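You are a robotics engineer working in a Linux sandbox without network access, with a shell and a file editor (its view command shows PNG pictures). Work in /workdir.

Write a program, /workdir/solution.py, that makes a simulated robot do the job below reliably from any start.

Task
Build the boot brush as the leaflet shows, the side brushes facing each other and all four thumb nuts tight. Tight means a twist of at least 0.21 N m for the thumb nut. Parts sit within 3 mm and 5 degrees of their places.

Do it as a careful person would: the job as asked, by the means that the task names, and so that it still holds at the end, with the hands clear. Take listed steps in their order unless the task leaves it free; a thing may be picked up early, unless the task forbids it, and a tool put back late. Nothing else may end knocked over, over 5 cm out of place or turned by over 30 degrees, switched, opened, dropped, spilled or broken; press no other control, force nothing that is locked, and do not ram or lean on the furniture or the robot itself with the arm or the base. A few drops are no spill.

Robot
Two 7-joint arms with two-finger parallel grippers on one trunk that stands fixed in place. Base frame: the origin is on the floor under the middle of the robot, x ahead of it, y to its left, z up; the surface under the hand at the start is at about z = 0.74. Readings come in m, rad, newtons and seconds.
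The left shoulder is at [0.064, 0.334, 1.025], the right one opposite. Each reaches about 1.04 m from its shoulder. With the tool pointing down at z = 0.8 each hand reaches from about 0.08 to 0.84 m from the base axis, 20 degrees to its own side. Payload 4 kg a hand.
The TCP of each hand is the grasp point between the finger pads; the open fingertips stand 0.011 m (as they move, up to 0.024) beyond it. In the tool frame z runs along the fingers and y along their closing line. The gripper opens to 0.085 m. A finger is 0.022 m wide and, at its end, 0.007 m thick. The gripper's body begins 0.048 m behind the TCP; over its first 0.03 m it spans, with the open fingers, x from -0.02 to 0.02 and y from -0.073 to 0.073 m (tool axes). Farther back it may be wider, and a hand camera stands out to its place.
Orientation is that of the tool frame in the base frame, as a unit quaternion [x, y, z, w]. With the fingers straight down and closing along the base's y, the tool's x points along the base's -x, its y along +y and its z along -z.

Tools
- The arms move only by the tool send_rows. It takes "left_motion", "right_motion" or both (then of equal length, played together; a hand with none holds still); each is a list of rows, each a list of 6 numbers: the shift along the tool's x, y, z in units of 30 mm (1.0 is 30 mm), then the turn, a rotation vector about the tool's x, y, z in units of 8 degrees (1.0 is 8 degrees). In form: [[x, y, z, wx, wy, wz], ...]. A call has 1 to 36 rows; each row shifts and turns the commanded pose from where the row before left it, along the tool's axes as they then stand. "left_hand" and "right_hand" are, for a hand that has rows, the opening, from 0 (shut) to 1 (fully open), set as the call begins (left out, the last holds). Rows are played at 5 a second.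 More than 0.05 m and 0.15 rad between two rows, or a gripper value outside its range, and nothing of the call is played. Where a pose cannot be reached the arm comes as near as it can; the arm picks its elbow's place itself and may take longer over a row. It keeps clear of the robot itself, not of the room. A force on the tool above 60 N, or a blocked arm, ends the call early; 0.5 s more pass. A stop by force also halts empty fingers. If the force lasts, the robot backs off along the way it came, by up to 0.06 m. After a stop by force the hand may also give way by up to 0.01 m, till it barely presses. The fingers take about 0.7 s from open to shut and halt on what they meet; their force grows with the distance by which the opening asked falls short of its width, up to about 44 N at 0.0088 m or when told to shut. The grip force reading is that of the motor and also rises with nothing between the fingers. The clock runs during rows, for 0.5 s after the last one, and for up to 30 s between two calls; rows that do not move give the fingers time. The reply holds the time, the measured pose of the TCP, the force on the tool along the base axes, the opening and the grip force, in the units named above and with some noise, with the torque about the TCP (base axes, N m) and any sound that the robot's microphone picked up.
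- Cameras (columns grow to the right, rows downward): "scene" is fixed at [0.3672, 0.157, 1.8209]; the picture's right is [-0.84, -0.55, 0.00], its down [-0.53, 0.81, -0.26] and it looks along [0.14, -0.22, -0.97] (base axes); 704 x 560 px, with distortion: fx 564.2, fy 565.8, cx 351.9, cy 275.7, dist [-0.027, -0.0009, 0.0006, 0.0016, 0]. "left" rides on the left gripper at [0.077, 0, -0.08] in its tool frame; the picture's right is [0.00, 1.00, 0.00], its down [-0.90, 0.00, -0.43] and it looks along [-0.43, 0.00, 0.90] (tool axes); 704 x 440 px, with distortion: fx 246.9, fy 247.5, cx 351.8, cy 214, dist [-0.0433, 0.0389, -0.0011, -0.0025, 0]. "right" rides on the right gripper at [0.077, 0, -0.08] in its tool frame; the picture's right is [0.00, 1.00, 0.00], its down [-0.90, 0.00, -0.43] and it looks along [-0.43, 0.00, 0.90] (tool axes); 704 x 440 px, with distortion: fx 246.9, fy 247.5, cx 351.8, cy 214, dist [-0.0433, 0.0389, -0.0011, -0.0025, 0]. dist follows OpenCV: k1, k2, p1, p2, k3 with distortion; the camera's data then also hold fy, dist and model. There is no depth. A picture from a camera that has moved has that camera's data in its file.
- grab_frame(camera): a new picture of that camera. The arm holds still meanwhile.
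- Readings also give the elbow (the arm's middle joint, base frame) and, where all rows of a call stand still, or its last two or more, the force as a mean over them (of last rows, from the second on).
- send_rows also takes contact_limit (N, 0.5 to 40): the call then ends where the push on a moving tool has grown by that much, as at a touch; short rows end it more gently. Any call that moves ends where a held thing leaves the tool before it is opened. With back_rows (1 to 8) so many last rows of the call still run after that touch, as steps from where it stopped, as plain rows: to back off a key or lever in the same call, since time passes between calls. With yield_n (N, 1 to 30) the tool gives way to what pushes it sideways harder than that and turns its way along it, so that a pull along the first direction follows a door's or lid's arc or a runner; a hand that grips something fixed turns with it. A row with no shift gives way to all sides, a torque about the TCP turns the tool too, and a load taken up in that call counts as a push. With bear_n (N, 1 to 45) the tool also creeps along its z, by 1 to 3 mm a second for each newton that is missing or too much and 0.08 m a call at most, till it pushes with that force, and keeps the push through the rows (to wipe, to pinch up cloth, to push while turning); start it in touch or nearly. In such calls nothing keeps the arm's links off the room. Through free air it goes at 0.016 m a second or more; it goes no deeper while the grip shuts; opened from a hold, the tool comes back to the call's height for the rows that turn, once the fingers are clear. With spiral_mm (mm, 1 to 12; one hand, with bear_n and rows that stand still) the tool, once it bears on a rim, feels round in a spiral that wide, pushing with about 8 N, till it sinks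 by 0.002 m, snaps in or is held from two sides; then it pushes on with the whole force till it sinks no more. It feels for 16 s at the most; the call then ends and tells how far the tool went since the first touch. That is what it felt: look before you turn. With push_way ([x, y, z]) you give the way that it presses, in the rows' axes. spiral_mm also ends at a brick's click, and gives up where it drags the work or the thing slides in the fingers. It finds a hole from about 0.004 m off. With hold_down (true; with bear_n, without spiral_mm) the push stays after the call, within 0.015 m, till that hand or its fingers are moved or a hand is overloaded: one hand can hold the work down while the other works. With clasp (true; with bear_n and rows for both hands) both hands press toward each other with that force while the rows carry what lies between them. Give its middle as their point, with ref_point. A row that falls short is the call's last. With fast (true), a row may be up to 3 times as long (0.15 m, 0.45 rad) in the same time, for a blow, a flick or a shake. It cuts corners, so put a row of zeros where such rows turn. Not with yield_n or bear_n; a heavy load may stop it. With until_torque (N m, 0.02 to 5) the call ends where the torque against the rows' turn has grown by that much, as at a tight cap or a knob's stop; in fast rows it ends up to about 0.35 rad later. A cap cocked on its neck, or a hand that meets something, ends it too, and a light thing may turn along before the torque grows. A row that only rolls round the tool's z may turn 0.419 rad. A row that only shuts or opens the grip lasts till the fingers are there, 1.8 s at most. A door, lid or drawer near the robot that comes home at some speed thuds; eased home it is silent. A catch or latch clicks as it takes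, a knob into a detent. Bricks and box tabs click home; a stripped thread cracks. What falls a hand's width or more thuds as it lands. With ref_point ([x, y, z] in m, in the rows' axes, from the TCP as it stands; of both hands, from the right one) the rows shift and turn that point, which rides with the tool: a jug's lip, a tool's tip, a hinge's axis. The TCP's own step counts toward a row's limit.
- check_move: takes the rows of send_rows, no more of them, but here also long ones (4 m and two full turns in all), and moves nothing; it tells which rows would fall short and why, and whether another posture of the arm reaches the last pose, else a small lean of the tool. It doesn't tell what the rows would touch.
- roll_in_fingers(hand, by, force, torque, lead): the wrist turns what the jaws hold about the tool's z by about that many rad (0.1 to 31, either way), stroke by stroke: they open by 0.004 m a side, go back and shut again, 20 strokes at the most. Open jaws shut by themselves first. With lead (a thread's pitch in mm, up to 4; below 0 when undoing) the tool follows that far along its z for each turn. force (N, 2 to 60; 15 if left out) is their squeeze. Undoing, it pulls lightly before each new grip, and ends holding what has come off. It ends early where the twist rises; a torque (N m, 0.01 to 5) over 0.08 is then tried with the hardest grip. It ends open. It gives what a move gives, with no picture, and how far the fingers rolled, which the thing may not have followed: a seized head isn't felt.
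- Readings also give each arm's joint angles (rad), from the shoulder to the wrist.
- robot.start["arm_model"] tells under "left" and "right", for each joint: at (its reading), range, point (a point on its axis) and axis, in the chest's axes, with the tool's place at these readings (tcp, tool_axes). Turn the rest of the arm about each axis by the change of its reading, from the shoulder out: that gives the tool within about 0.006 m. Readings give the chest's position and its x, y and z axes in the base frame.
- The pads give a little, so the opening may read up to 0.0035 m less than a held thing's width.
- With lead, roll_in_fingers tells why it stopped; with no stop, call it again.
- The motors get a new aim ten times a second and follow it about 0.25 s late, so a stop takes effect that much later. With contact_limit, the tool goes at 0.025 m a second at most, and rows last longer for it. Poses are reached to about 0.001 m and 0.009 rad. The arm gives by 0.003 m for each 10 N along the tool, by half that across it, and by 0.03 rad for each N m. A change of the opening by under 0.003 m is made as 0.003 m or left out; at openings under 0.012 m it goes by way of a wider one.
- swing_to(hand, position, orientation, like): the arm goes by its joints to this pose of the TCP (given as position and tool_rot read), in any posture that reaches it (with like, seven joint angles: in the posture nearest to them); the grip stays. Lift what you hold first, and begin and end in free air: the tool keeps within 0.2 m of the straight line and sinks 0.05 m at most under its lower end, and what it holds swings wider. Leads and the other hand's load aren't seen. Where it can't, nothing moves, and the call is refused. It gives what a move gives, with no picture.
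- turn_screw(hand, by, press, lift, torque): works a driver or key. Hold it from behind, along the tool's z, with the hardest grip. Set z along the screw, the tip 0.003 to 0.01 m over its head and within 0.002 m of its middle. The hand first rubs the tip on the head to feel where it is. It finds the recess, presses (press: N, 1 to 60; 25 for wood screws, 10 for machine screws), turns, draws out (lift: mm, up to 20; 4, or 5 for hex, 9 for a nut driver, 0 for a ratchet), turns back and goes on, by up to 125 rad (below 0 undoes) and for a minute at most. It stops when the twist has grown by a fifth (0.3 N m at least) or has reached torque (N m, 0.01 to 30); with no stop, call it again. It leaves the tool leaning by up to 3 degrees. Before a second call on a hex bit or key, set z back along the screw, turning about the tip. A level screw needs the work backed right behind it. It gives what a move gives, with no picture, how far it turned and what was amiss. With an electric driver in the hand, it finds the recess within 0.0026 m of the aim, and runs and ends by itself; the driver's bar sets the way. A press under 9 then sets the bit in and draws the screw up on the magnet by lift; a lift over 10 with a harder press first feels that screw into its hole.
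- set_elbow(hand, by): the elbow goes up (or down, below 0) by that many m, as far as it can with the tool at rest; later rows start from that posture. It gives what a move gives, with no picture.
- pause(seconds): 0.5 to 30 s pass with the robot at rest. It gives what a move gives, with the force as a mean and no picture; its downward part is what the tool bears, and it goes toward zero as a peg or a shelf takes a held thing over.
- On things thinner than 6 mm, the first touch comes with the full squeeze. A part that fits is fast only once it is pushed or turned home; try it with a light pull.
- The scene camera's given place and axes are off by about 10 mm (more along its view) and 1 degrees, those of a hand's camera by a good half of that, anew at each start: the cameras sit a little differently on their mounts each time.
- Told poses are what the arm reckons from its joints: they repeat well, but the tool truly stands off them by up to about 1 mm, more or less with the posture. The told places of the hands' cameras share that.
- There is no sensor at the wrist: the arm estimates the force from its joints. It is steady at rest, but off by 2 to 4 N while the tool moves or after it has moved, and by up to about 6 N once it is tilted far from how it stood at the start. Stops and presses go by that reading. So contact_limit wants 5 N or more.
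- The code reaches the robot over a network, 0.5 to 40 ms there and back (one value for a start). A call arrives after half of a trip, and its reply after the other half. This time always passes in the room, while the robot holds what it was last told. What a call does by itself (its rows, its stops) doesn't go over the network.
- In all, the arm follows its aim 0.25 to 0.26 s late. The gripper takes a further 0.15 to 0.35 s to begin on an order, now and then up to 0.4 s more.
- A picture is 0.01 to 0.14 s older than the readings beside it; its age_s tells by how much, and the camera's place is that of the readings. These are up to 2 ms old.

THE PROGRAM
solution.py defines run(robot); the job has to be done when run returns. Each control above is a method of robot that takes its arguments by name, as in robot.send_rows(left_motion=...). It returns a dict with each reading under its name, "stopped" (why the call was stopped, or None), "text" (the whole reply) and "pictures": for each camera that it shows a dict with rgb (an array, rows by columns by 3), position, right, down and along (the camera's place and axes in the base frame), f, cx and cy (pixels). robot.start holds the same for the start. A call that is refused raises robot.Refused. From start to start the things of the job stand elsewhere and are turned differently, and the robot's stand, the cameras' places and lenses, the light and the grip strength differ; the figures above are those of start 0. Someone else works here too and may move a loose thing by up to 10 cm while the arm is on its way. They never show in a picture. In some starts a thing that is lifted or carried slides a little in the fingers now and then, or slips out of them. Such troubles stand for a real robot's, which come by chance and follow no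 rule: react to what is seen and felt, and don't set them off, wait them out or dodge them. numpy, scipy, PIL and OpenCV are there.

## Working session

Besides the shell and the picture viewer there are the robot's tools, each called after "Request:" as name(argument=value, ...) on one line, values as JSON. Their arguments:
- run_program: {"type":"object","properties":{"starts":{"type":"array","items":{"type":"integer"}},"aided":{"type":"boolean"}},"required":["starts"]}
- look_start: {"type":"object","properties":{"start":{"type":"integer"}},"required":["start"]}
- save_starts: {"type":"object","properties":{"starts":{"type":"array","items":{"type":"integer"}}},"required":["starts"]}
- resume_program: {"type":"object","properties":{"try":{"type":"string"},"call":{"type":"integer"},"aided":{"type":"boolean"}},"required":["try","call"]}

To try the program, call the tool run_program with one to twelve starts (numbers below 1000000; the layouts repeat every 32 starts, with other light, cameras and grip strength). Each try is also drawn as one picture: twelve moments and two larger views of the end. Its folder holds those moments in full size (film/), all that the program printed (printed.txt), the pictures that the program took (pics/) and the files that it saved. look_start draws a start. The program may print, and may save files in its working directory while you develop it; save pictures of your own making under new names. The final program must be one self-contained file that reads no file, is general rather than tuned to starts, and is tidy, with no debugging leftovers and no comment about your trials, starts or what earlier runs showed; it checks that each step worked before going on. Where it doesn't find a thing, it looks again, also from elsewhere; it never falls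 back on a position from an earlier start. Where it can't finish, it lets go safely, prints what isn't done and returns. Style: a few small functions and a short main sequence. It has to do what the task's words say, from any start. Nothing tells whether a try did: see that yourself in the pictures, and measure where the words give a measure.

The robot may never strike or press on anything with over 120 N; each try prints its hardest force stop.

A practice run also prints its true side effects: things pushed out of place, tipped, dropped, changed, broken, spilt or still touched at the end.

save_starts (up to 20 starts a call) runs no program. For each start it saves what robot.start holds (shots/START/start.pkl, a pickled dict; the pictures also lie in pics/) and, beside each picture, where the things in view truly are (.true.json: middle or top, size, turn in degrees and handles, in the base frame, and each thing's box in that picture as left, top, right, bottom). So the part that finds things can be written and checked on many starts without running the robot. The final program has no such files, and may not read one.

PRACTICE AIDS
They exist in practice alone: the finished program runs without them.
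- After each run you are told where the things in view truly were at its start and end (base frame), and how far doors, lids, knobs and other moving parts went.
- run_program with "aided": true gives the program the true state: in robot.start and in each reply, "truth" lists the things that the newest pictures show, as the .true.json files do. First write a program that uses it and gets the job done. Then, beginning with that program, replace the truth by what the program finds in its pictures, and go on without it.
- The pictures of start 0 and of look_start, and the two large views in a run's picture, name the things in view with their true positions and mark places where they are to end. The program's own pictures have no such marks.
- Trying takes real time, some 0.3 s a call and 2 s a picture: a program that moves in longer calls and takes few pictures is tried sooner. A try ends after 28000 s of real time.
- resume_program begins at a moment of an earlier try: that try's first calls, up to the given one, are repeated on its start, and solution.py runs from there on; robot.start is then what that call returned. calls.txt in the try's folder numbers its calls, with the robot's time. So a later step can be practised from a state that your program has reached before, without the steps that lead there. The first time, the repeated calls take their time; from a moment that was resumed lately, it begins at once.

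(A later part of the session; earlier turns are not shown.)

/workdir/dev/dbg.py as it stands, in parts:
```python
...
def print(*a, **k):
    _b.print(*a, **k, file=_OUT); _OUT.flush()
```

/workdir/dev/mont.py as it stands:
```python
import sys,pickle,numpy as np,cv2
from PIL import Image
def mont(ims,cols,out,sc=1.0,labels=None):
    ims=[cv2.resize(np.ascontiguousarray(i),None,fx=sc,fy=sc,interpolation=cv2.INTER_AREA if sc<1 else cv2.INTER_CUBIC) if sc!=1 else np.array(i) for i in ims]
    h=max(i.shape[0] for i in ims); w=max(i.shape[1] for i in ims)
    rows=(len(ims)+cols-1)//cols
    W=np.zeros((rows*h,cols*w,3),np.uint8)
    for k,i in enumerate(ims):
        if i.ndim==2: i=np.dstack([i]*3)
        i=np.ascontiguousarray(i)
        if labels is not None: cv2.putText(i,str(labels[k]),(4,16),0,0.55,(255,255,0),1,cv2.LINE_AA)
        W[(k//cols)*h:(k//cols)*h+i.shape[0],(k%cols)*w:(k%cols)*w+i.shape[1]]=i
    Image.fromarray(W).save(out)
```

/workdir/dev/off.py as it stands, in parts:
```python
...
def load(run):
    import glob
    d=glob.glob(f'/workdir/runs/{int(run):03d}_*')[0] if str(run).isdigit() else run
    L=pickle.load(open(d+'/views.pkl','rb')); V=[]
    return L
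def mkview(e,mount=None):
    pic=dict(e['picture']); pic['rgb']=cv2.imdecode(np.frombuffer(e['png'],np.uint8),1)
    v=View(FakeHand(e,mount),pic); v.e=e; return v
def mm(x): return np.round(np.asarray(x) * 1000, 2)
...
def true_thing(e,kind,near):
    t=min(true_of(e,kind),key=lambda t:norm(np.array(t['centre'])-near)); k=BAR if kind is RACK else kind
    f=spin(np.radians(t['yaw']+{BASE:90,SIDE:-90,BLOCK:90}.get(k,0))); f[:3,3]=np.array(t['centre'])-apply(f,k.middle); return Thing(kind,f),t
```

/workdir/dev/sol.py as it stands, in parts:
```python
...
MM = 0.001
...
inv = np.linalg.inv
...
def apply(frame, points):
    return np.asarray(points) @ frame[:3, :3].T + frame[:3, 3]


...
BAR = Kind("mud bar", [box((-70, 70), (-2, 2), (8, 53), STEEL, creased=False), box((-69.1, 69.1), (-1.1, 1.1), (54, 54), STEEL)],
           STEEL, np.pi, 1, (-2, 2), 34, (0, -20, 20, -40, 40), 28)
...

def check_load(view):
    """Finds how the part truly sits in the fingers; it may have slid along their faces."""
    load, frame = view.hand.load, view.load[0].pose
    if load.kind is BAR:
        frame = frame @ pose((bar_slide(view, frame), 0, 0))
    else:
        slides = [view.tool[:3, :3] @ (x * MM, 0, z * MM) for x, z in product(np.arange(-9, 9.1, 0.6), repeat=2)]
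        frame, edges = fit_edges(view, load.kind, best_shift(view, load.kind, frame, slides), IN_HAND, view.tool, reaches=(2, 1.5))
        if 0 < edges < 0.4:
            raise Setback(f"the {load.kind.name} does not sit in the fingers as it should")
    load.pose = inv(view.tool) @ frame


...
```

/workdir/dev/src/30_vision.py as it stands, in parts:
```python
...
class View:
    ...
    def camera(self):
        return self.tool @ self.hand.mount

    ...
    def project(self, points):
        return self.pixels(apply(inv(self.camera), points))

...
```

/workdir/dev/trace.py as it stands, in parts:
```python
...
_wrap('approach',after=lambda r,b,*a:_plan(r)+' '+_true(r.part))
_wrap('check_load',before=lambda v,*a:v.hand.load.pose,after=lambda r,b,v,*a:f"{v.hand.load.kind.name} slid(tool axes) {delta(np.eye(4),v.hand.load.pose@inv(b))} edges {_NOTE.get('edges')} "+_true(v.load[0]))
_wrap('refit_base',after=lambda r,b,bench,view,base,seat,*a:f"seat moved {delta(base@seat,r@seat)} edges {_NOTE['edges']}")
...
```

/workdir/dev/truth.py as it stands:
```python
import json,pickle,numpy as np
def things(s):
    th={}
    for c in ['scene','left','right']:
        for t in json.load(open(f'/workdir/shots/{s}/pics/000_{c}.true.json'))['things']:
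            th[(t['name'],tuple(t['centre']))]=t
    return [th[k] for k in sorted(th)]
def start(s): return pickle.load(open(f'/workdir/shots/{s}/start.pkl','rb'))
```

```bash
cd /workdir; grep -n -A42 "^== mud bar" runs/023_start225/log.txt | cut -c1-210 | tail -36; grep -h "check_load.*mud bar" runs/02[23]*/log.txt | cut -c1-150 | sed 's/  check_load//; s/slid(tool axes)//' | awk 'NR%2==0' | head -20
```

```text
128-  approach [v34 cpu0.6] left mud bar at [822.38 321.65 740.  ] h78.36 s0.00 lean 35 off [-9.55 -0.   60.97] seating True goal [560.07 136.71 745.7 ] h-170.66 s0.00 cost 1.92 true-est [-0.38  0.35  0.  ] yaw
129-    #106 t230 l 2  p[822.7 331.4 850.7] w20.1 F[ 0.9 -1.2  0. ]     
130-    #107 t233 l 3 {'contact_limit': 10} p[823.4 331.3 801.2] w20.1 F[ 0.4 -0.6  0.6]     
131-    #108 t235 l 5 {'left_hand': 0.0} p[823.5 331.3 801.3] w4.2 F[ 0.5 -0.8  0.6]     
132-    #109 t240 l 20  p[569.2 137.9 909.5] w4.2 F[-0.3 -1.7 -2.2]     
133-  check_load [v35 cpu0.0] mud bar slid(tool axes) [ 8.52  0.   -5.97] [-0.  0.  0.] edges 0.69 true-est [11.41  2.54 -3.5 ] yaw -170.0 tilt 3
134-  refit_base [v35 cpu0.0] seat moved [ 0.22 -0.46 -0.33] [-0.01 -0.   -0.  ] edges 0.87
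135-    #111 t242 l 6  p[579.9 140.4 844.1] w4.2 F[-0.1 -0.5 -2.7]     
136-  check_load [v36 cpu0.0] mud bar slid(tool axes) [-0. -0.  0.] [0. 0. 0.] edges 0.87 true-est [11.88  2.81 -3.19] yaw -171.0 tilt 3
137-  refit_base [v36 cpu0.0] seat moved [ 0.   -0.02  0.01] [ 0.02 -0.02  0.06] edges 0.9
138-    #113 t243 l 2  p[579.6 141.3 842.7] w4.2 F[-1.1 -0.2 -2.8]     
139-    #114 t245 l 17 {'contact_limit': 16} p[579.6 139.7 828.5] w4.2 F[ 0.9 -2.1 -2.9] STOP stopped in row 9 (left hand): the force on the too    
140-  press_down [v36 cpu0.0] above 22.2
141-    #116 t264 l 5 {'bear_n': 12, 'spiral_mm': 4} p[581.8 136.4 827.5] w4.2 F[1.8 1.6 6. ]     
142-    #117 t265 l 12 {'contact_limit': 16} p[580.7 136.1 827.4] w4.2 F[ 0.6  1.8 -0.2] STOP stopped in row 5 (left hand): the force on the too    
143-  press_down [v36 cpu0.0] above 21.2
144-    #119 t267 l 2  p[579.3 139.  845.3] w4.2 F[ 0.4 -0.4 -4.4]     
145-  check_load [v37 cpu0.0] mud bar slid(tool axes) [-9.99 -0.    7.  ] [0. 0. 0.] edges 0.9 true-est [ 2.36  1.26 -5.33] yaw -171.0 tilt 13
146-  refit_base [v37 cpu0.0] seat moved [-0.03  0.    0.13] [-0.04  0.02 -0.02] edges 0.84
147-    #121 t268 l 2  p[567.9 138.9 842.9] w4.2 F[-0.6 -0.2 -3.5]     
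148-    #122 t271 l 17 {'contact_limit': 16} p[568.5 138.5 825.2] w4.2 F[ 0.4  0.1 -1.8] STOP stopped in row 10 (left hand): the force on the to    
149-  press_down [v37 cpu0.0] above 18.9
150-    #124 t289 l 5 {'bear_n': 12, 'spiral_mm': 4} p[570.8 136.2 825.3] w4.6 F[3.2 9.  6.8]     
151-    #125 t291 l 11 {'contact_limit': 16} p[570.5 137.1 823.9] w4.2 F[-1.5 -0.8 -0.8] STOP stopped in row 5 (left hand): the force on the too    
152-  press_down [v37 cpu0.0] above 17.4
153-    #127 t293 l 2  p[567.8 137.5 845.7] w4.2 F[ 0.  -2.  -3.1]     
154-  check_load [v38 cpu0.0] mud bar slid(tool axes) [-0.49 -0.    0.34] [ 0. -0.  0.] edges 0.84 true-est [ 0.34  0.65 -2.75] yaw -171.0 tilt 11
155-  refit_base [v38 cpu0.0] seat moved [-0.28  0.1  -0.06] [-0.04 -0.04  0.  ] edges 0.85
156-    #129 t294 l 2  p[567.5 138.1 842.5] w4.2 F[ 1.2 -1.1 -2.1]     
157-    #130 t297 l 17 {'contact_limit': 16} p[567.6 138.1 824. ] w4.2 F[-1.1 -1.1  1.8] STOP stopped in row 11 (left hand): the force on the to    
158-  press_down [v38 cpu0.0] above 17.6
159-    #132 t315 l 5 {'bear_n': 12, 'spiral_mm': 4} p[571.4 138.9 823.4] w4.6 F[-0.4  2.7  4.3]     
160-    #133 t317 l 10 {'contact_limit': 16} p[569.6 138.6 823.5] w4.2 F[-3.2  2.1  1.6] STOP stopped in row 5 (left hand): the force on the too    
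161-  press_down [v38 cpu0.0] above 17.1
162-Setback: the mud bar does not go home.
163-== recover
 [v36 cpu0.0] mud bar  [-0.  0.  0.] [0. 0. 0.] edges 0.85 true-est [-0.09  0.22  0.13] yaw -89.0 tilt 0
 [v40 cpu0.0] mud bar  [0.2 0.  0. ] [-0. -0.  0.] edges 0.86 true-est [-0.2   0.9   0.32] yaw -87.0 tilt 0
 [v38 cpu0.0] mud bar  [ 0. -0.  0.] [ 0. -0.  0.] edges 0.89 true-est [-0.68 -0.09 -4.58] yaw -7.0 tilt 0
 [v46 cpu0.0] mud bar  [ 0.2 -0.  -0. ] [-0.  0. -0.] edges 0.89 true-est [ 0.07  0.82 -0.77] yaw -89.0 tilt 0
 [v36 cpu0.0] mud bar  [-0. -0.  0.] [0. 0. 0.] edges 0.87 true-est [11.88  2.81 -3.19] yaw -171.0 tilt 3
 [v38 cpu0.0] mud bar  [-0.49 -0.    0.34] [ 0. -0.  0.] edges 0.84 true-est [ 0.34  0.65 -2.75] yaw -171.0 tilt 11
 [v40 cpu0.0] mud bar  [-7.54 -0.    5.28] [ 0. -0.  0.] edges 0.8 true-est [-13.67  -2.16  -2.  ] yaw -171.0 tilt 12
 [v37 cpu0.0] mud bar  [-0. -0.  0.] [-0.  0. -0.] edges 0.85 true-est [ 0.73  0.8  -0.07] yaw 74.0 tilt 0
 [v40 cpu0.0] mud bar  [-0.14  0.   -0.14] [ 0. -0.  0.] edges 0.85 true-est [-1.28  7.16 -0.77] yaw -81.0 tilt 0
 [v34 cpu0.0] mud bar  [0.97 0.   0.26] [-0. -0. -0.] edges 0.68 true-est [1.16 0.87 0.69] yaw -18.0 tilt 1
 [v36 cpu0.0] mud bar  [0.4 0.  0. ] [0. 0. 0.] edges 0.69 true-est [-0.31  1.25 -0.98] yaw -90.0 tilt 0
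 [v35 cpu0.0] mud bar  [-0.19 -0.    0.05] [-0. -0. -0.] edges 0.77 true-est [-0.26 -0.33  0.54] yaw -91.0 tilt 0
```

```bash
cd /workdir; grep -l "7.16 -0.77" runs/02[23]*/log.txt; f=$(grep -l "7.16 -0.77" runs/02[23]*/log.txt); grep -B8 -A8 "7.16 -0.77" $f | cut -c1-200; grep -H "approach.*mud bar at" runs/02[123]*/log.txt | sed 's/.*start//; s/.log.txt:  approach//; s/ goal.*cost/ cost/; s/true-est.*//' | cut -c1-150
```

```text
runs/023_start232/log.txt
  approach [v38 cpu0.6] left mud bar at [872.65 226.75 740.  ] h109.37 s0.00 lean 45 off [-12.89  -0.    59.62] seating True goal [704.5   30.78 745.7 ] h-81.48 s0.00 cost 1.97 true-est [0.35 0.25 0. 
    #122 t264 l 2  p[866.9 238.4 849.5] w20.4 F[-1.7  1.1 -2.9]     
    #123 t267 l 3 {'contact_limit': 10} p[866.6 238.1 799.5] w20.4 F[-1.7 -0.2 -2.3]     
    #124 t269 l 5 {'left_hand': 0.0} p[866.9 238.2 800.6] w4.0 F[-0.9 -0.5 -0.6]     
    #125 t274 l 23  p[703.4  42.6 907.2] w4.0 F[-1.2  2.7 -3.1]     
  check_load [v39 cpu0.0] mud bar slid(tool axes) [ 4.53 -0.    4.53] [ 0. -0.  0.] edges 0.96 true-est [-1.22  6.48 -0.58] yaw -81.0 tilt 0
  refit_base [v39 cpu0.0] seat moved [-0.22 -0.05  0.52] [-0.01 -0.01  0.21] edges 0.85
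    #127 t276 l 4  p[701.5  49.7 844.4] w4.0 F[-1.6  0.5 -2.9]     
  check_load [v40 cpu0.0] mud bar slid(tool axes) [-0.14  0.   -0.14] [ 0. -0.  0.] edges 0.85 true-est [-1.28  7.16 -0.77] yaw -81.0 tilt 0
  refit_base [v40 cpu0.0] seat moved [ 0.31 -0.3  -0.34] [-0.01  0.07 -0.02] edges 0.85
    #129 t277 l 2  p[701.5  49.7 842.1] w4.0 F[-2.4  0.8 -3.5]     
    #130 t280 l 17 {'contact_limit': 16} p[701.7  48.5 819.5] w4.0 F[-0.1  0.3  1.4] STOP stopped in row 13 (left hand): the force on the to    
  press_down [v40 cpu0.0] above 14.4
    #132 t288 l 5 {'bear_n': 12, 'spiral_mm': 4} p[698.3  52.8 819.9] w4.0 F[ 0.3  0.2 -1.5] STOP stopped in row 5 (left hand): it sank and bears ag    
    #134 t291 l 10 {'contact_limit': 16} p[698.4  52.9 819.9] w4.0 F[-1.   1.7 -1.7] STOP stopped in row 6 (left hand): the force on the too    
  press_down [v40 cpu0.0] above 14.3
    #136 t294 l 3  p[701.   49.2 844. ] w4.0 F[-1.3  1.5 -2.9]     
203 [v40 cpu0.6] left mud bar at [728.51 384.1  740.  ] h94.74 s0.00 lean 0 off [-0.    0.   59.23] seating True cost 0.04 
204 [v34 cpu0.6] left mud bar at [776.18 347.44 740.  ] h62.13 s0.00 lean 15 off [-4.72  0.   61.21] seating True cost 0.20 
205 [v36 cpu0.7] left mud bar at [691.3  282.95 740.  ] h119.84 s0.00 lean 15 off [ 4.72  0.   61.21] seating True cost 0.19 
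206 [v35 cpu0.8] left mud bar at [662.62 319.46 740.  ] h91.77 s0.00 lean 0 off [-0.    0.   59.23] seating True cost 0.03 
207 [v31 cpu0.7] left mud bar at [743.87 146.72 740.  ] h91.18 s0.00 lean 15 off [-4.72 -0.   61.21] seating True cost 0.37 
208 [v36 cpu0.8] left mud bar at [662.08 221.34 740.  ] h128.34 s0.00 lean 0 off [-0.    0.   59.23] seating True cost 0.02 
211 [v31 cpu0.8] left mud bar at [678.17 449.66 740.  ] h120.31 s0.00 lean 0 off [-0.    0.   59.23] seating True cost 0.03 
212 [v34 cpu0.7] left mud bar at [697.45 310.26 740.  ] h105.77 s0.00 lean 0 off [-0.    0.   59.23] seating True cost 0.03 
215 [v38 cpu1.0] left mud bar at [691.24 283.39 740.  ] h89.67 s0.00 lean 0 off [-0.    0.   59.23] seating True cost 0.04 
222 [v36 cpu0.8] left mud bar at [730.46 372.72 740.  ] h91.23 s0.00 lean 0 off [-0.    0.   59.23] seating True cost 0.23 
223 [v44 cpu0.8] left mud bar at [705.34 284.92 740.  ] h54.72 s0.00 lean 0 off [-0.    0.   59.23] seating True cost 0.09 
225 [v34 cpu0.6] left mud bar at [822.38 321.65 740.  ] h78.36 s0.00 lean 35 off [-9.55 -0.   60.97] seating True cost 1.92 
227 [v32 cpu0.8] left mud bar at [815.16 185.27 740.  ] h120.49 s0.00 lean 25 off [-7.7  -0.   61.51] seating True cost 0.38 
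230 [v35 cpu0.9] left mud bar at [634.17 225.09 740.  ] h72.43 s0.00 lean 0 off [-0.    0.   59.23] seating True cost 0.15 
231 [v34 cpu0.8] left mud bar at [682.54 254.99 740.  ] h68.76 s0.00 lean 0 off [ 0.   -0.   59.23] seating True cost 0.05 
232 [v38 cpu0.6] left mud bar at [872.65 226.75 740.  ] h109.37 s0.00 lean 45 off [-12.89  -0.    59.62] seating True cost 1.97 
239 [v33 cpu0.8] left mud bar at [743.48 145.4  740.  ] h90.81 s0.00 lean 15 off [ 4.72  0.   61.21] seating True cost 0.40 
245 [v35 cpu0.7] left mud bar at [594.55 178.18 740.  ] h121.19 s0.00 lean 0 off [-0.    0.   59.23] seating True cost 0.01 
246 [v36 cpu0.9] left mud bar at [808.62 229.6  740.  ] h74.17 s0.00 lean 25 off [-12.3    0.    61.51] seating True cost 2.50 
251 [v34 cpu0.8] left mud bar at [792.69 327.81 740.  ] h60.29 s0.00 lean 15 off [-4.72  0.   61.21] seating True cost 0.28 
253 [v36 cpu0.9] left mud bar at [729.11 158.24 740.  ] h61.91 s0.00 lean 0 off [-0.    0.   59.23] seating True cost 0.19 
```

```bash
cd /workdir/dev; cat > t48.py <<'E'
from off import *
ims=[]
for d,k in (('023_start232',39),('023_start232',40),('023_start225',35),('023_start225',36),('023_start239',34),('023_start251',36),('023_start230',36),('021_start207',33)):
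    L=pickle.load(open(f'/workdir/runs/{d}/views.pkl','rb')); e=L[k]; v=mkview(e)
    th,t=true_thing(e,BAR,v.tool[:3,3])
    eye=apply(inv(th.pose),v.camera[:3,3]); print(d,k,mm(eye),t['tilt'])
    im=cv2.resize(v.rgb.astype(np.uint8),None,fx=2.5,fy=2.5,interpolation=cv2.INTER_CUBIC)
    s=np.sign(eye[0])
    for x,z,c in ((70,54,(255,0,0)),(70,8,(0,255,0)),(60,54,(255,255,0))):
        for y in (-4,4):
            q=v.project(apply(th.pose,[(s*x*MM,y*MM,z*MM)]))[0]; cv2.circle(im,tuple(((q+.5)*2.5).astype(int)),3,c,-1)
    ims.append(im[:900,760:1000])
cv2.imwrite('/tmp/a.png',np.hstack(ims)[...,::-1])
E
python3 t48.py
```

```text
023_start232 39 [-17.08   4.8  157.16] 0
023_start232 40 [-16.12   4.77 157.37] 0
023_start225 35 [102.67  -3.16  83.53] 3
023_start225 36 [103.    -0.77  83.6 ] 3
023_start239 34 [ 46.34   1.48 160.82] 1
023_start251 36 [105.6    2.2  119.69] 0
023_start230 36 [-79.01  -1.98 132.  ] 0
021_start207 33 [ 53.59   5.89 167.46] 1
```

```bash
cd /workdir; wc -l dev/src/*.py dev/*.py | tail -80; cat dev/src/10_geometry.py dev/src/20_shapes.py
```

```text
    83 dev/src/10_geometry.py
   171 dev/src/20_shapes.py
   351 dev/src/30_vision.py
   173 dev/src/40_arm.py
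   117 dev/src/50_plan.py
   135 dev/src/60_bench.py
   275 dev/src/70_job.py
     5 dev/bad46.py
    28 dev/dbg.py
    40 dev/drop.py
    42 dev/e1.py
    45 dev/e2.py
    67 dev/e3.py
    19 dev/e4.py
    23 dev/e5.py
    69 dev/ex.py
    55 dev/explib.py
   108 dev/fall.py
    35 dev/geo.py
    15 dev/mkset.py
    13 dev/mont.py
    68 dev/off.py
     3 dev/short.py
  1305 dev/sol.py
    23 dev/stub.py
    38 dev/t1.py
    15 dev/t10.py
    15 dev/t11.py
    19 dev/t12.py
    26 dev/t13.py
    35 dev/t14.py
    24 dev/t15.py
     9 dev/t16.py
    46 dev/t17.py
     7 dev/t18.py
    15 dev/t19.py
    37 dev/t1b.py
    20 dev/t2.py
    28 dev/t20.py
    10 dev/t21.py
    13 dev/t22.py
    20 dev/t23.py
    17 dev/t24.py
    19 dev/t25.py
    16 dev/t26.py
    19 dev/t27.py
    22 dev/t28.py
    14 dev/t29.py
     9 dev/t3.py
     9 dev/t30.py
     9 dev/t31.py
    28 dev/t32.py
    27 dev/t33.py
    27 dev/t34.py
     9 dev/t35.py
    14 dev/t36.py
    18 dev/t37.py
     5 dev/t38.py
     6 dev/t39.py
    16 dev/t4.py
    10 dev/t40.py
    19 dev/t41.py
    13 dev/t42.py
     9 dev/t43.py
    21 dev/t44.py
    14 dev/t45.py
    42 dev/t46.py
     9 dev/t47.py
    13 dev/t48.py
    29 dev/t5.py
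    10 dev/t6.py
    11 dev/t7.py
    45 dev/t8.py
    11 dev/t9.py
    63 dev/trace.py
     8 dev/truth.py
  4256 total
"""Builds the boot brush as its leaflet shows: sole brushes, mud bar, spacers, side brushes, thumb nuts.

Things are found by fitting their shapes to the hand cameras' pictures, after each camera has been
calibrated on the base plate. Poses are 4 x 4 matrices in metres; shapes are written in millimetres.
"""
from dataclasses import dataclass, replace
from functools import lru_cache
from itertools import product

import cv2
import numpy as np
from scipy.spatial.transform import Rotation

MM = 0.001
DEG = np.pi / 180
TABLE = 0.74
inv = np.linalg.inv
norm = np.linalg.norm


class Setback(Exception):
    """A step did not work; it may be tried again after a new look."""


# ---------------------------------------------------------------- geometry

def pose(position=(0, 0, 0), turn=(0, 0, 0)):
    """The pose with this position and this rotation vector."""
    matrix = np.eye(4)
    matrix[:3, :3] = cv2.Rodrigues(np.array(turn, float))[0]
    matrix[:3, 3] = position
    return matrix


def spin(angle):
    return pose(turn=(0, 0, angle))


def raised(frame, height):
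    return pose((0, 0, height)) @ frame


def turn_of(frame):
    return Rotation.from_matrix(frame[:3, :3]).as_rotvec()


def heading(frame):
    return np.arctan2(frame[1, 0], frame[0, 0])


def slant(frame):
    """How far the frame's z axis stands off the upward direction."""
    return np.arccos(np.clip(frame[2, 2], -1, 1))


def levelled(frame, z):
    return pose((*frame[:2, 3], z)) @ spin(heading(frame))


def is_near(frame, other, distance, angle):
    return norm(frame[:3, 3] - other[:3, 3]) < distance and norm(turn_of(inv(frame) @ other)) < angle


def wrap(angle):
    return (angle + np.pi) % (2 * np.pi) - np.pi


def apply(frame, points):
    return np.asarray(points) @ frame[:3, :3].T + frame[:3, 3]


def unit(vectors):
    return vectors / np.maximum(norm(vectors, axis=-1, keepdims=True), 1e-12)


def nudged(frame, step, pivot):
    """The frame after a shift and a turn (six numbers) along the axes of the pivot."""
    return pivot @ pose(step[:3], step[3:]) @ inv(pivot) @ frame


DOWN = pose(turn=(0, np.pi, 0))


# ---------------------------------------------------------------- shapes

UNSEEN, BLUE, GREEN, WOOD, RUST, BLACK, WHITE, BRASS, STEEL, HOLE = range(10)


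class Solid:
    """A convex upright prism of one colour. A HOLE is only the mouth of a bore, an UNSEEN one a line on an underside."""

    def __init__(self, outline, low, high, colour, sharp=True, creased=True):
        outline = np.asarray(outline, float)
        self.colour = colour
        bottom, top = (np.c_[outline, np.full(len(outline), z)] * MM for z in (low, high))
        self.corners = np.r_[bottom, top]
        up = np.array([0, 0, 1.0])
        sides = unit(np.cross(np.roll(top, -1, 0) - top, up))
        self.normals = np.r_[sides, [up, -up]]
        self.offsets = np.r_[(sides * top).sum(1), high * MM, -low * MM]
        self.edges = []
        for k in range(len(outline) if sharp else 0):
            following = (k + 1) % len(outline)
            self.add_edge(top[k], top[following], sides[k], -up if colour == UNSEEN else up, creased)
            if high > low:
                self.add_edge(bottom[k], bottom[following], sides[k], -up, creased)
                self.add_edge(bottom[k], top[k], sides[k], sides[k - 1], crease=False)

    def add_edge(self, start, end, face, other_face, crease):
        """Samples an edge: point, direction, both faces' normals, colour, whether it shows as a crease."""
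        length = norm(end - start)
        count = int(np.clip(length / (2.5 * MM), 1, 4 + length / (5 * MM)))
        for share in (np.arange(count) + 0.5) / count:
            self.edges.append(np.r_[start + share * (end - start), (end - start) / length,
                                    face, other_face, self.colour, crease])

    def hides(self, points, eye):
        """Which of the points this solid hides from the eye."""
        depth = self.offsets - 0.2 * MM - points @ self.normals.T
        rate = (eye - points) @ self.normals.T
        crossing = depth / np.where(abs(rate) < 1e-12, 1e-12, rate)
        enter = np.where(rate < 0, crossing, 0).max(1)
        leave = np.where(rate >= 0, crossing, 1).min(1)
        return np.maximum(enter, 0) < np.minimum(leave, 1)


def box(xs, ys, zs, colour=BLACK, sharp=True, creased=True):
    (x0, x1), (y0, y1) = sorted(xs), sorted(ys)
    return Solid([(x0, y0), (x1, y0), (x1, y1), (x0, y1)], *zs, colour, sharp, creased)


def rod(x, y, diameter, zs, colour, sharp=True):
    angles = np.linspace(0, 2 * np.pi, 12 if diameter < 12 else 32, endpoint=False)
    radius = diameter / 2 / np.cos(angles[1] / 2)
    return Solid(np.c_[x + radius * np.cos(angles), y + radius * np.sin(angles)], *zs, colour, sharp)


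def bore(x, y, diameter, z):
    return rod(x, y, diameter, (z, z), HOLE)


def ring_below(diameter):
    return rod(0, 0, diameter, (0, 0), UNSEEN)


@dataclass(eq=False)
class Kind:
    """A kind of thing. Its frame lies under its middle, x along its length; the fingers close along y."""
    name: str
    solids: list
    colour: int                 # the colour that gives it away
    period: float               # it looks the same after this turn about z; 0 if it is round
    count: int = 1
    sides: tuple = (0, 0)       # y of the faces that the fingers take
    tip_height: float = 0       # of the fingertips over its underside
    grip_offsets: tuple = (0,)  # where along x it may be taken
    entry: float = 0            # how far it slides down its pins, posts or slots
    rolls: tuple = (0,)         # the turns about x, in degrees, at which it rests on the table

    def __post_init__(self):
        self.edges = np.array([edge for solid in self.solids for edge in solid.edges])
        self.corners = np.concatenate([solid.corners for solid in self.solids])
        self.middle = (self.corners.min(0) + self.corners.max(0)) / 2
        self.size = np.ptp(self.corners, axis=0)
        self.width = (self.sides[1] - self.sides[0]) * MM

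    def resting(self, middle, angle, roll):
        """The pose in which it rests on the table, with its middle at this place and with this heading."""
        frame = spin(angle) @ pose(turn=(roll * DEG, 0, 0))
        frame[:3, 3] = *(middle[:2] - apply(frame, self.middle)[:2]), TABLE - apply(frame, self.corners)[:, 2].min()
        return frame


PLATE = 13.7
PINS = list(product((-62, 0, 62), (-36, 36)))
POSTS = list(product((-66.9, 53.1), (-100, 100)))
SLOT = -114

BASE = Kind("base", [box((-129.4, 92.7), (-124.5, 124.5), (0, 12.5), GREEN)]
            + [rod(x, y, 6.4, (22.8, 23.8), WHITE) for x, y in PINS]
            + [rod(x, y, 7.5, (PLATE, 88.5), GREEN) for x, y in POSTS]
            + [rod(x, y, 7.5, (88.5, 96.7), WHITE) for x, y in POSTS]
            + [rod(x, y, 6, (96.7, 101), WHITE) for x, y in POSTS]
            + [box((SLOT - 8.3, SLOT + 8.3), (58.1 * s, 77.6 * s), (PLATE, 41.3), GREEN) for s in (-1, 1)],
            GREEN, 2 * np.pi)
SOLE = Kind("sole brush", [box((-55, 55), (-18, 18), (0, 15), WOOD, creased=False)]
            + [box((-51, 51), (y - 2.9, y + 2.9), (15, 39), BLACK, sharp=False) for y in (-13.2, -4.4, 4.4, 13.2)],
            BLACK, np.pi, 3, (-18, 18), 3, (0, -15, 15), 10)
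BAR = Kind("mud bar", [box((-70, 70), (-2, 2), (8, 53), STEEL, creased=False), box((-69.1, 69.1), (-1.1, 1.1), (54, 54), STEEL)],
           STEEL, np.pi, 1, (-2, 2), 34, (0, -20, 20, -40, 40), 28)
BLOCK = Kind("bar block", [box((-40, 40), (-28, 28), (0, 8), WOOD), box((-40, 40), (-12, 12), (8, 26), WOOD)], WOOD, np.pi)
RACK = replace(BAR, solids=BLOCK.solids + BAR.solids, colour=WOOD)      # the mud bar as it stands in its block
SPACER = Kind("spacer", [rod(0, 0, 22, (0.6, 34.4), WHITE), rod(0, 0, 20, (0, 0.6), WHITE, sharp=False), bore(0, 0, 8.7, 34.4)],
              WHITE, 0, 4, (-11, 11), 22, (0,), 87.3)
SIDE = Kind("side brush", [box((-85, 85), (-13, 13), (0, 40), WOOD),
                           box((-78, 78), (13, 42), (3, 37), RUST, sharp=False),
                           bore(-60, 0, 9.2, 40), bore(60, 0, 9.2, 40)],
            RUST, 2 * np.pi, 2, (-13, 42), 18, (0, -20, 20), 52.3, (0, -6))
NUT = Kind("thumb nut", [rod(0, 0, 29, (5.4, 16.5), BRASS), rod(0, 0, 16, (0, 5.4), BRASS, sharp=False), bore(0, 0, 8.6, 16.5),
                        ring_below(8.6), ring_below(16)],
           BRASS, 0, 4, (-15, 15), 4, (0,), 12.3)


SEATS = ([(SOLE, pose((x * MM, 0, PLATE * MM)) @ spin(np.pi / 2)) for x in (0, -62, 62)]
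         + [(BAR, pose((SLOT * MM, 0, (PLATE - 8) * MM)) @ spin(np.pi / 2))]
         + [(SPACER, pose(np.multiply((x, y, PLATE), MM))) for x, y in POSTS]
         + [(SIDE, pose(np.multiply((-6.9, y, PLATE + 35), MM)) @ spin(turn)) for y, turn in ((-100, 0), (100, np.pi))]
         + [(NUT, pose(np.multiply((x, y, PLATE + 75), MM))) for x, y in POSTS])


def fingertip(width):
    """How far the fingertips stand beyond the TCP at this opening."""
    return np.sqrt((57.1 * MM) ** 2 - (width / 2 - 4.9 * MM) ** 2) - 31.8 * MM


def fingers(width):
    """The fingers and their links at this opening, as boxes in the tool frame."""
    half, tip = width / 2 / MM, fingertip(width) / MM
    solids = [box((-20, 20), (-half - 33, half + 33), (-78, -48), sharp=False)]
    for s in (-1, 1):
        solids += [box((-11, 11), (s * half, s * (half + 7.5)), (tip - 7, tip), sharp=False),
                   box((-11, 11), (s * half, s * (half + 13.5)), (tip - 38, tip - 7), sharp=False),
                   box((-18, 18), (s * half * 0.7, s * (half + 31)), (-48, tip - 39), sharp=False)]
    return solids


HAND_BODY = [box((-20, 20), (-72, 72), (-95, -62), sharp=False), rod(0, 0, 84, (-310, -98), BLACK, sharp=False),
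             box((40, 100), (-18, 18), (-120, -80), sharp=False), box((-58, -30), (-18, 18), (-120, -82), sharp=False),
             box((35, 86), (-47, 47), (-172, -134), sharp=False)]


@lru_cache
def hand_points(width):
    """Points all over the hand at this opening, in the tool frame."""
    points = []
    for solid in fingers(width) + HAND_BODY:
        low, high = solid.corners.min(0), solid.corners.max(0)
        axes = [np.linspace(a, b, int((b - a) / (9 * MM)) + 2) for a, b in zip(low, high)]
        lattice = np.stack(np.meshgrid(*axes), -1).reshape(-1, 3)
        depth = (solid.offsets - lattice @ solid.normals.T).min(1)
        points.append(lattice[abs(depth) < 3 * MM])
    return np.concatenate(points)


@dataclass(eq=False)
class Thing:
    kind: Kind
    pose: np.ndarray

    @property
    def middle(self):
        return apply(self.pose, self.kind.middle)
```

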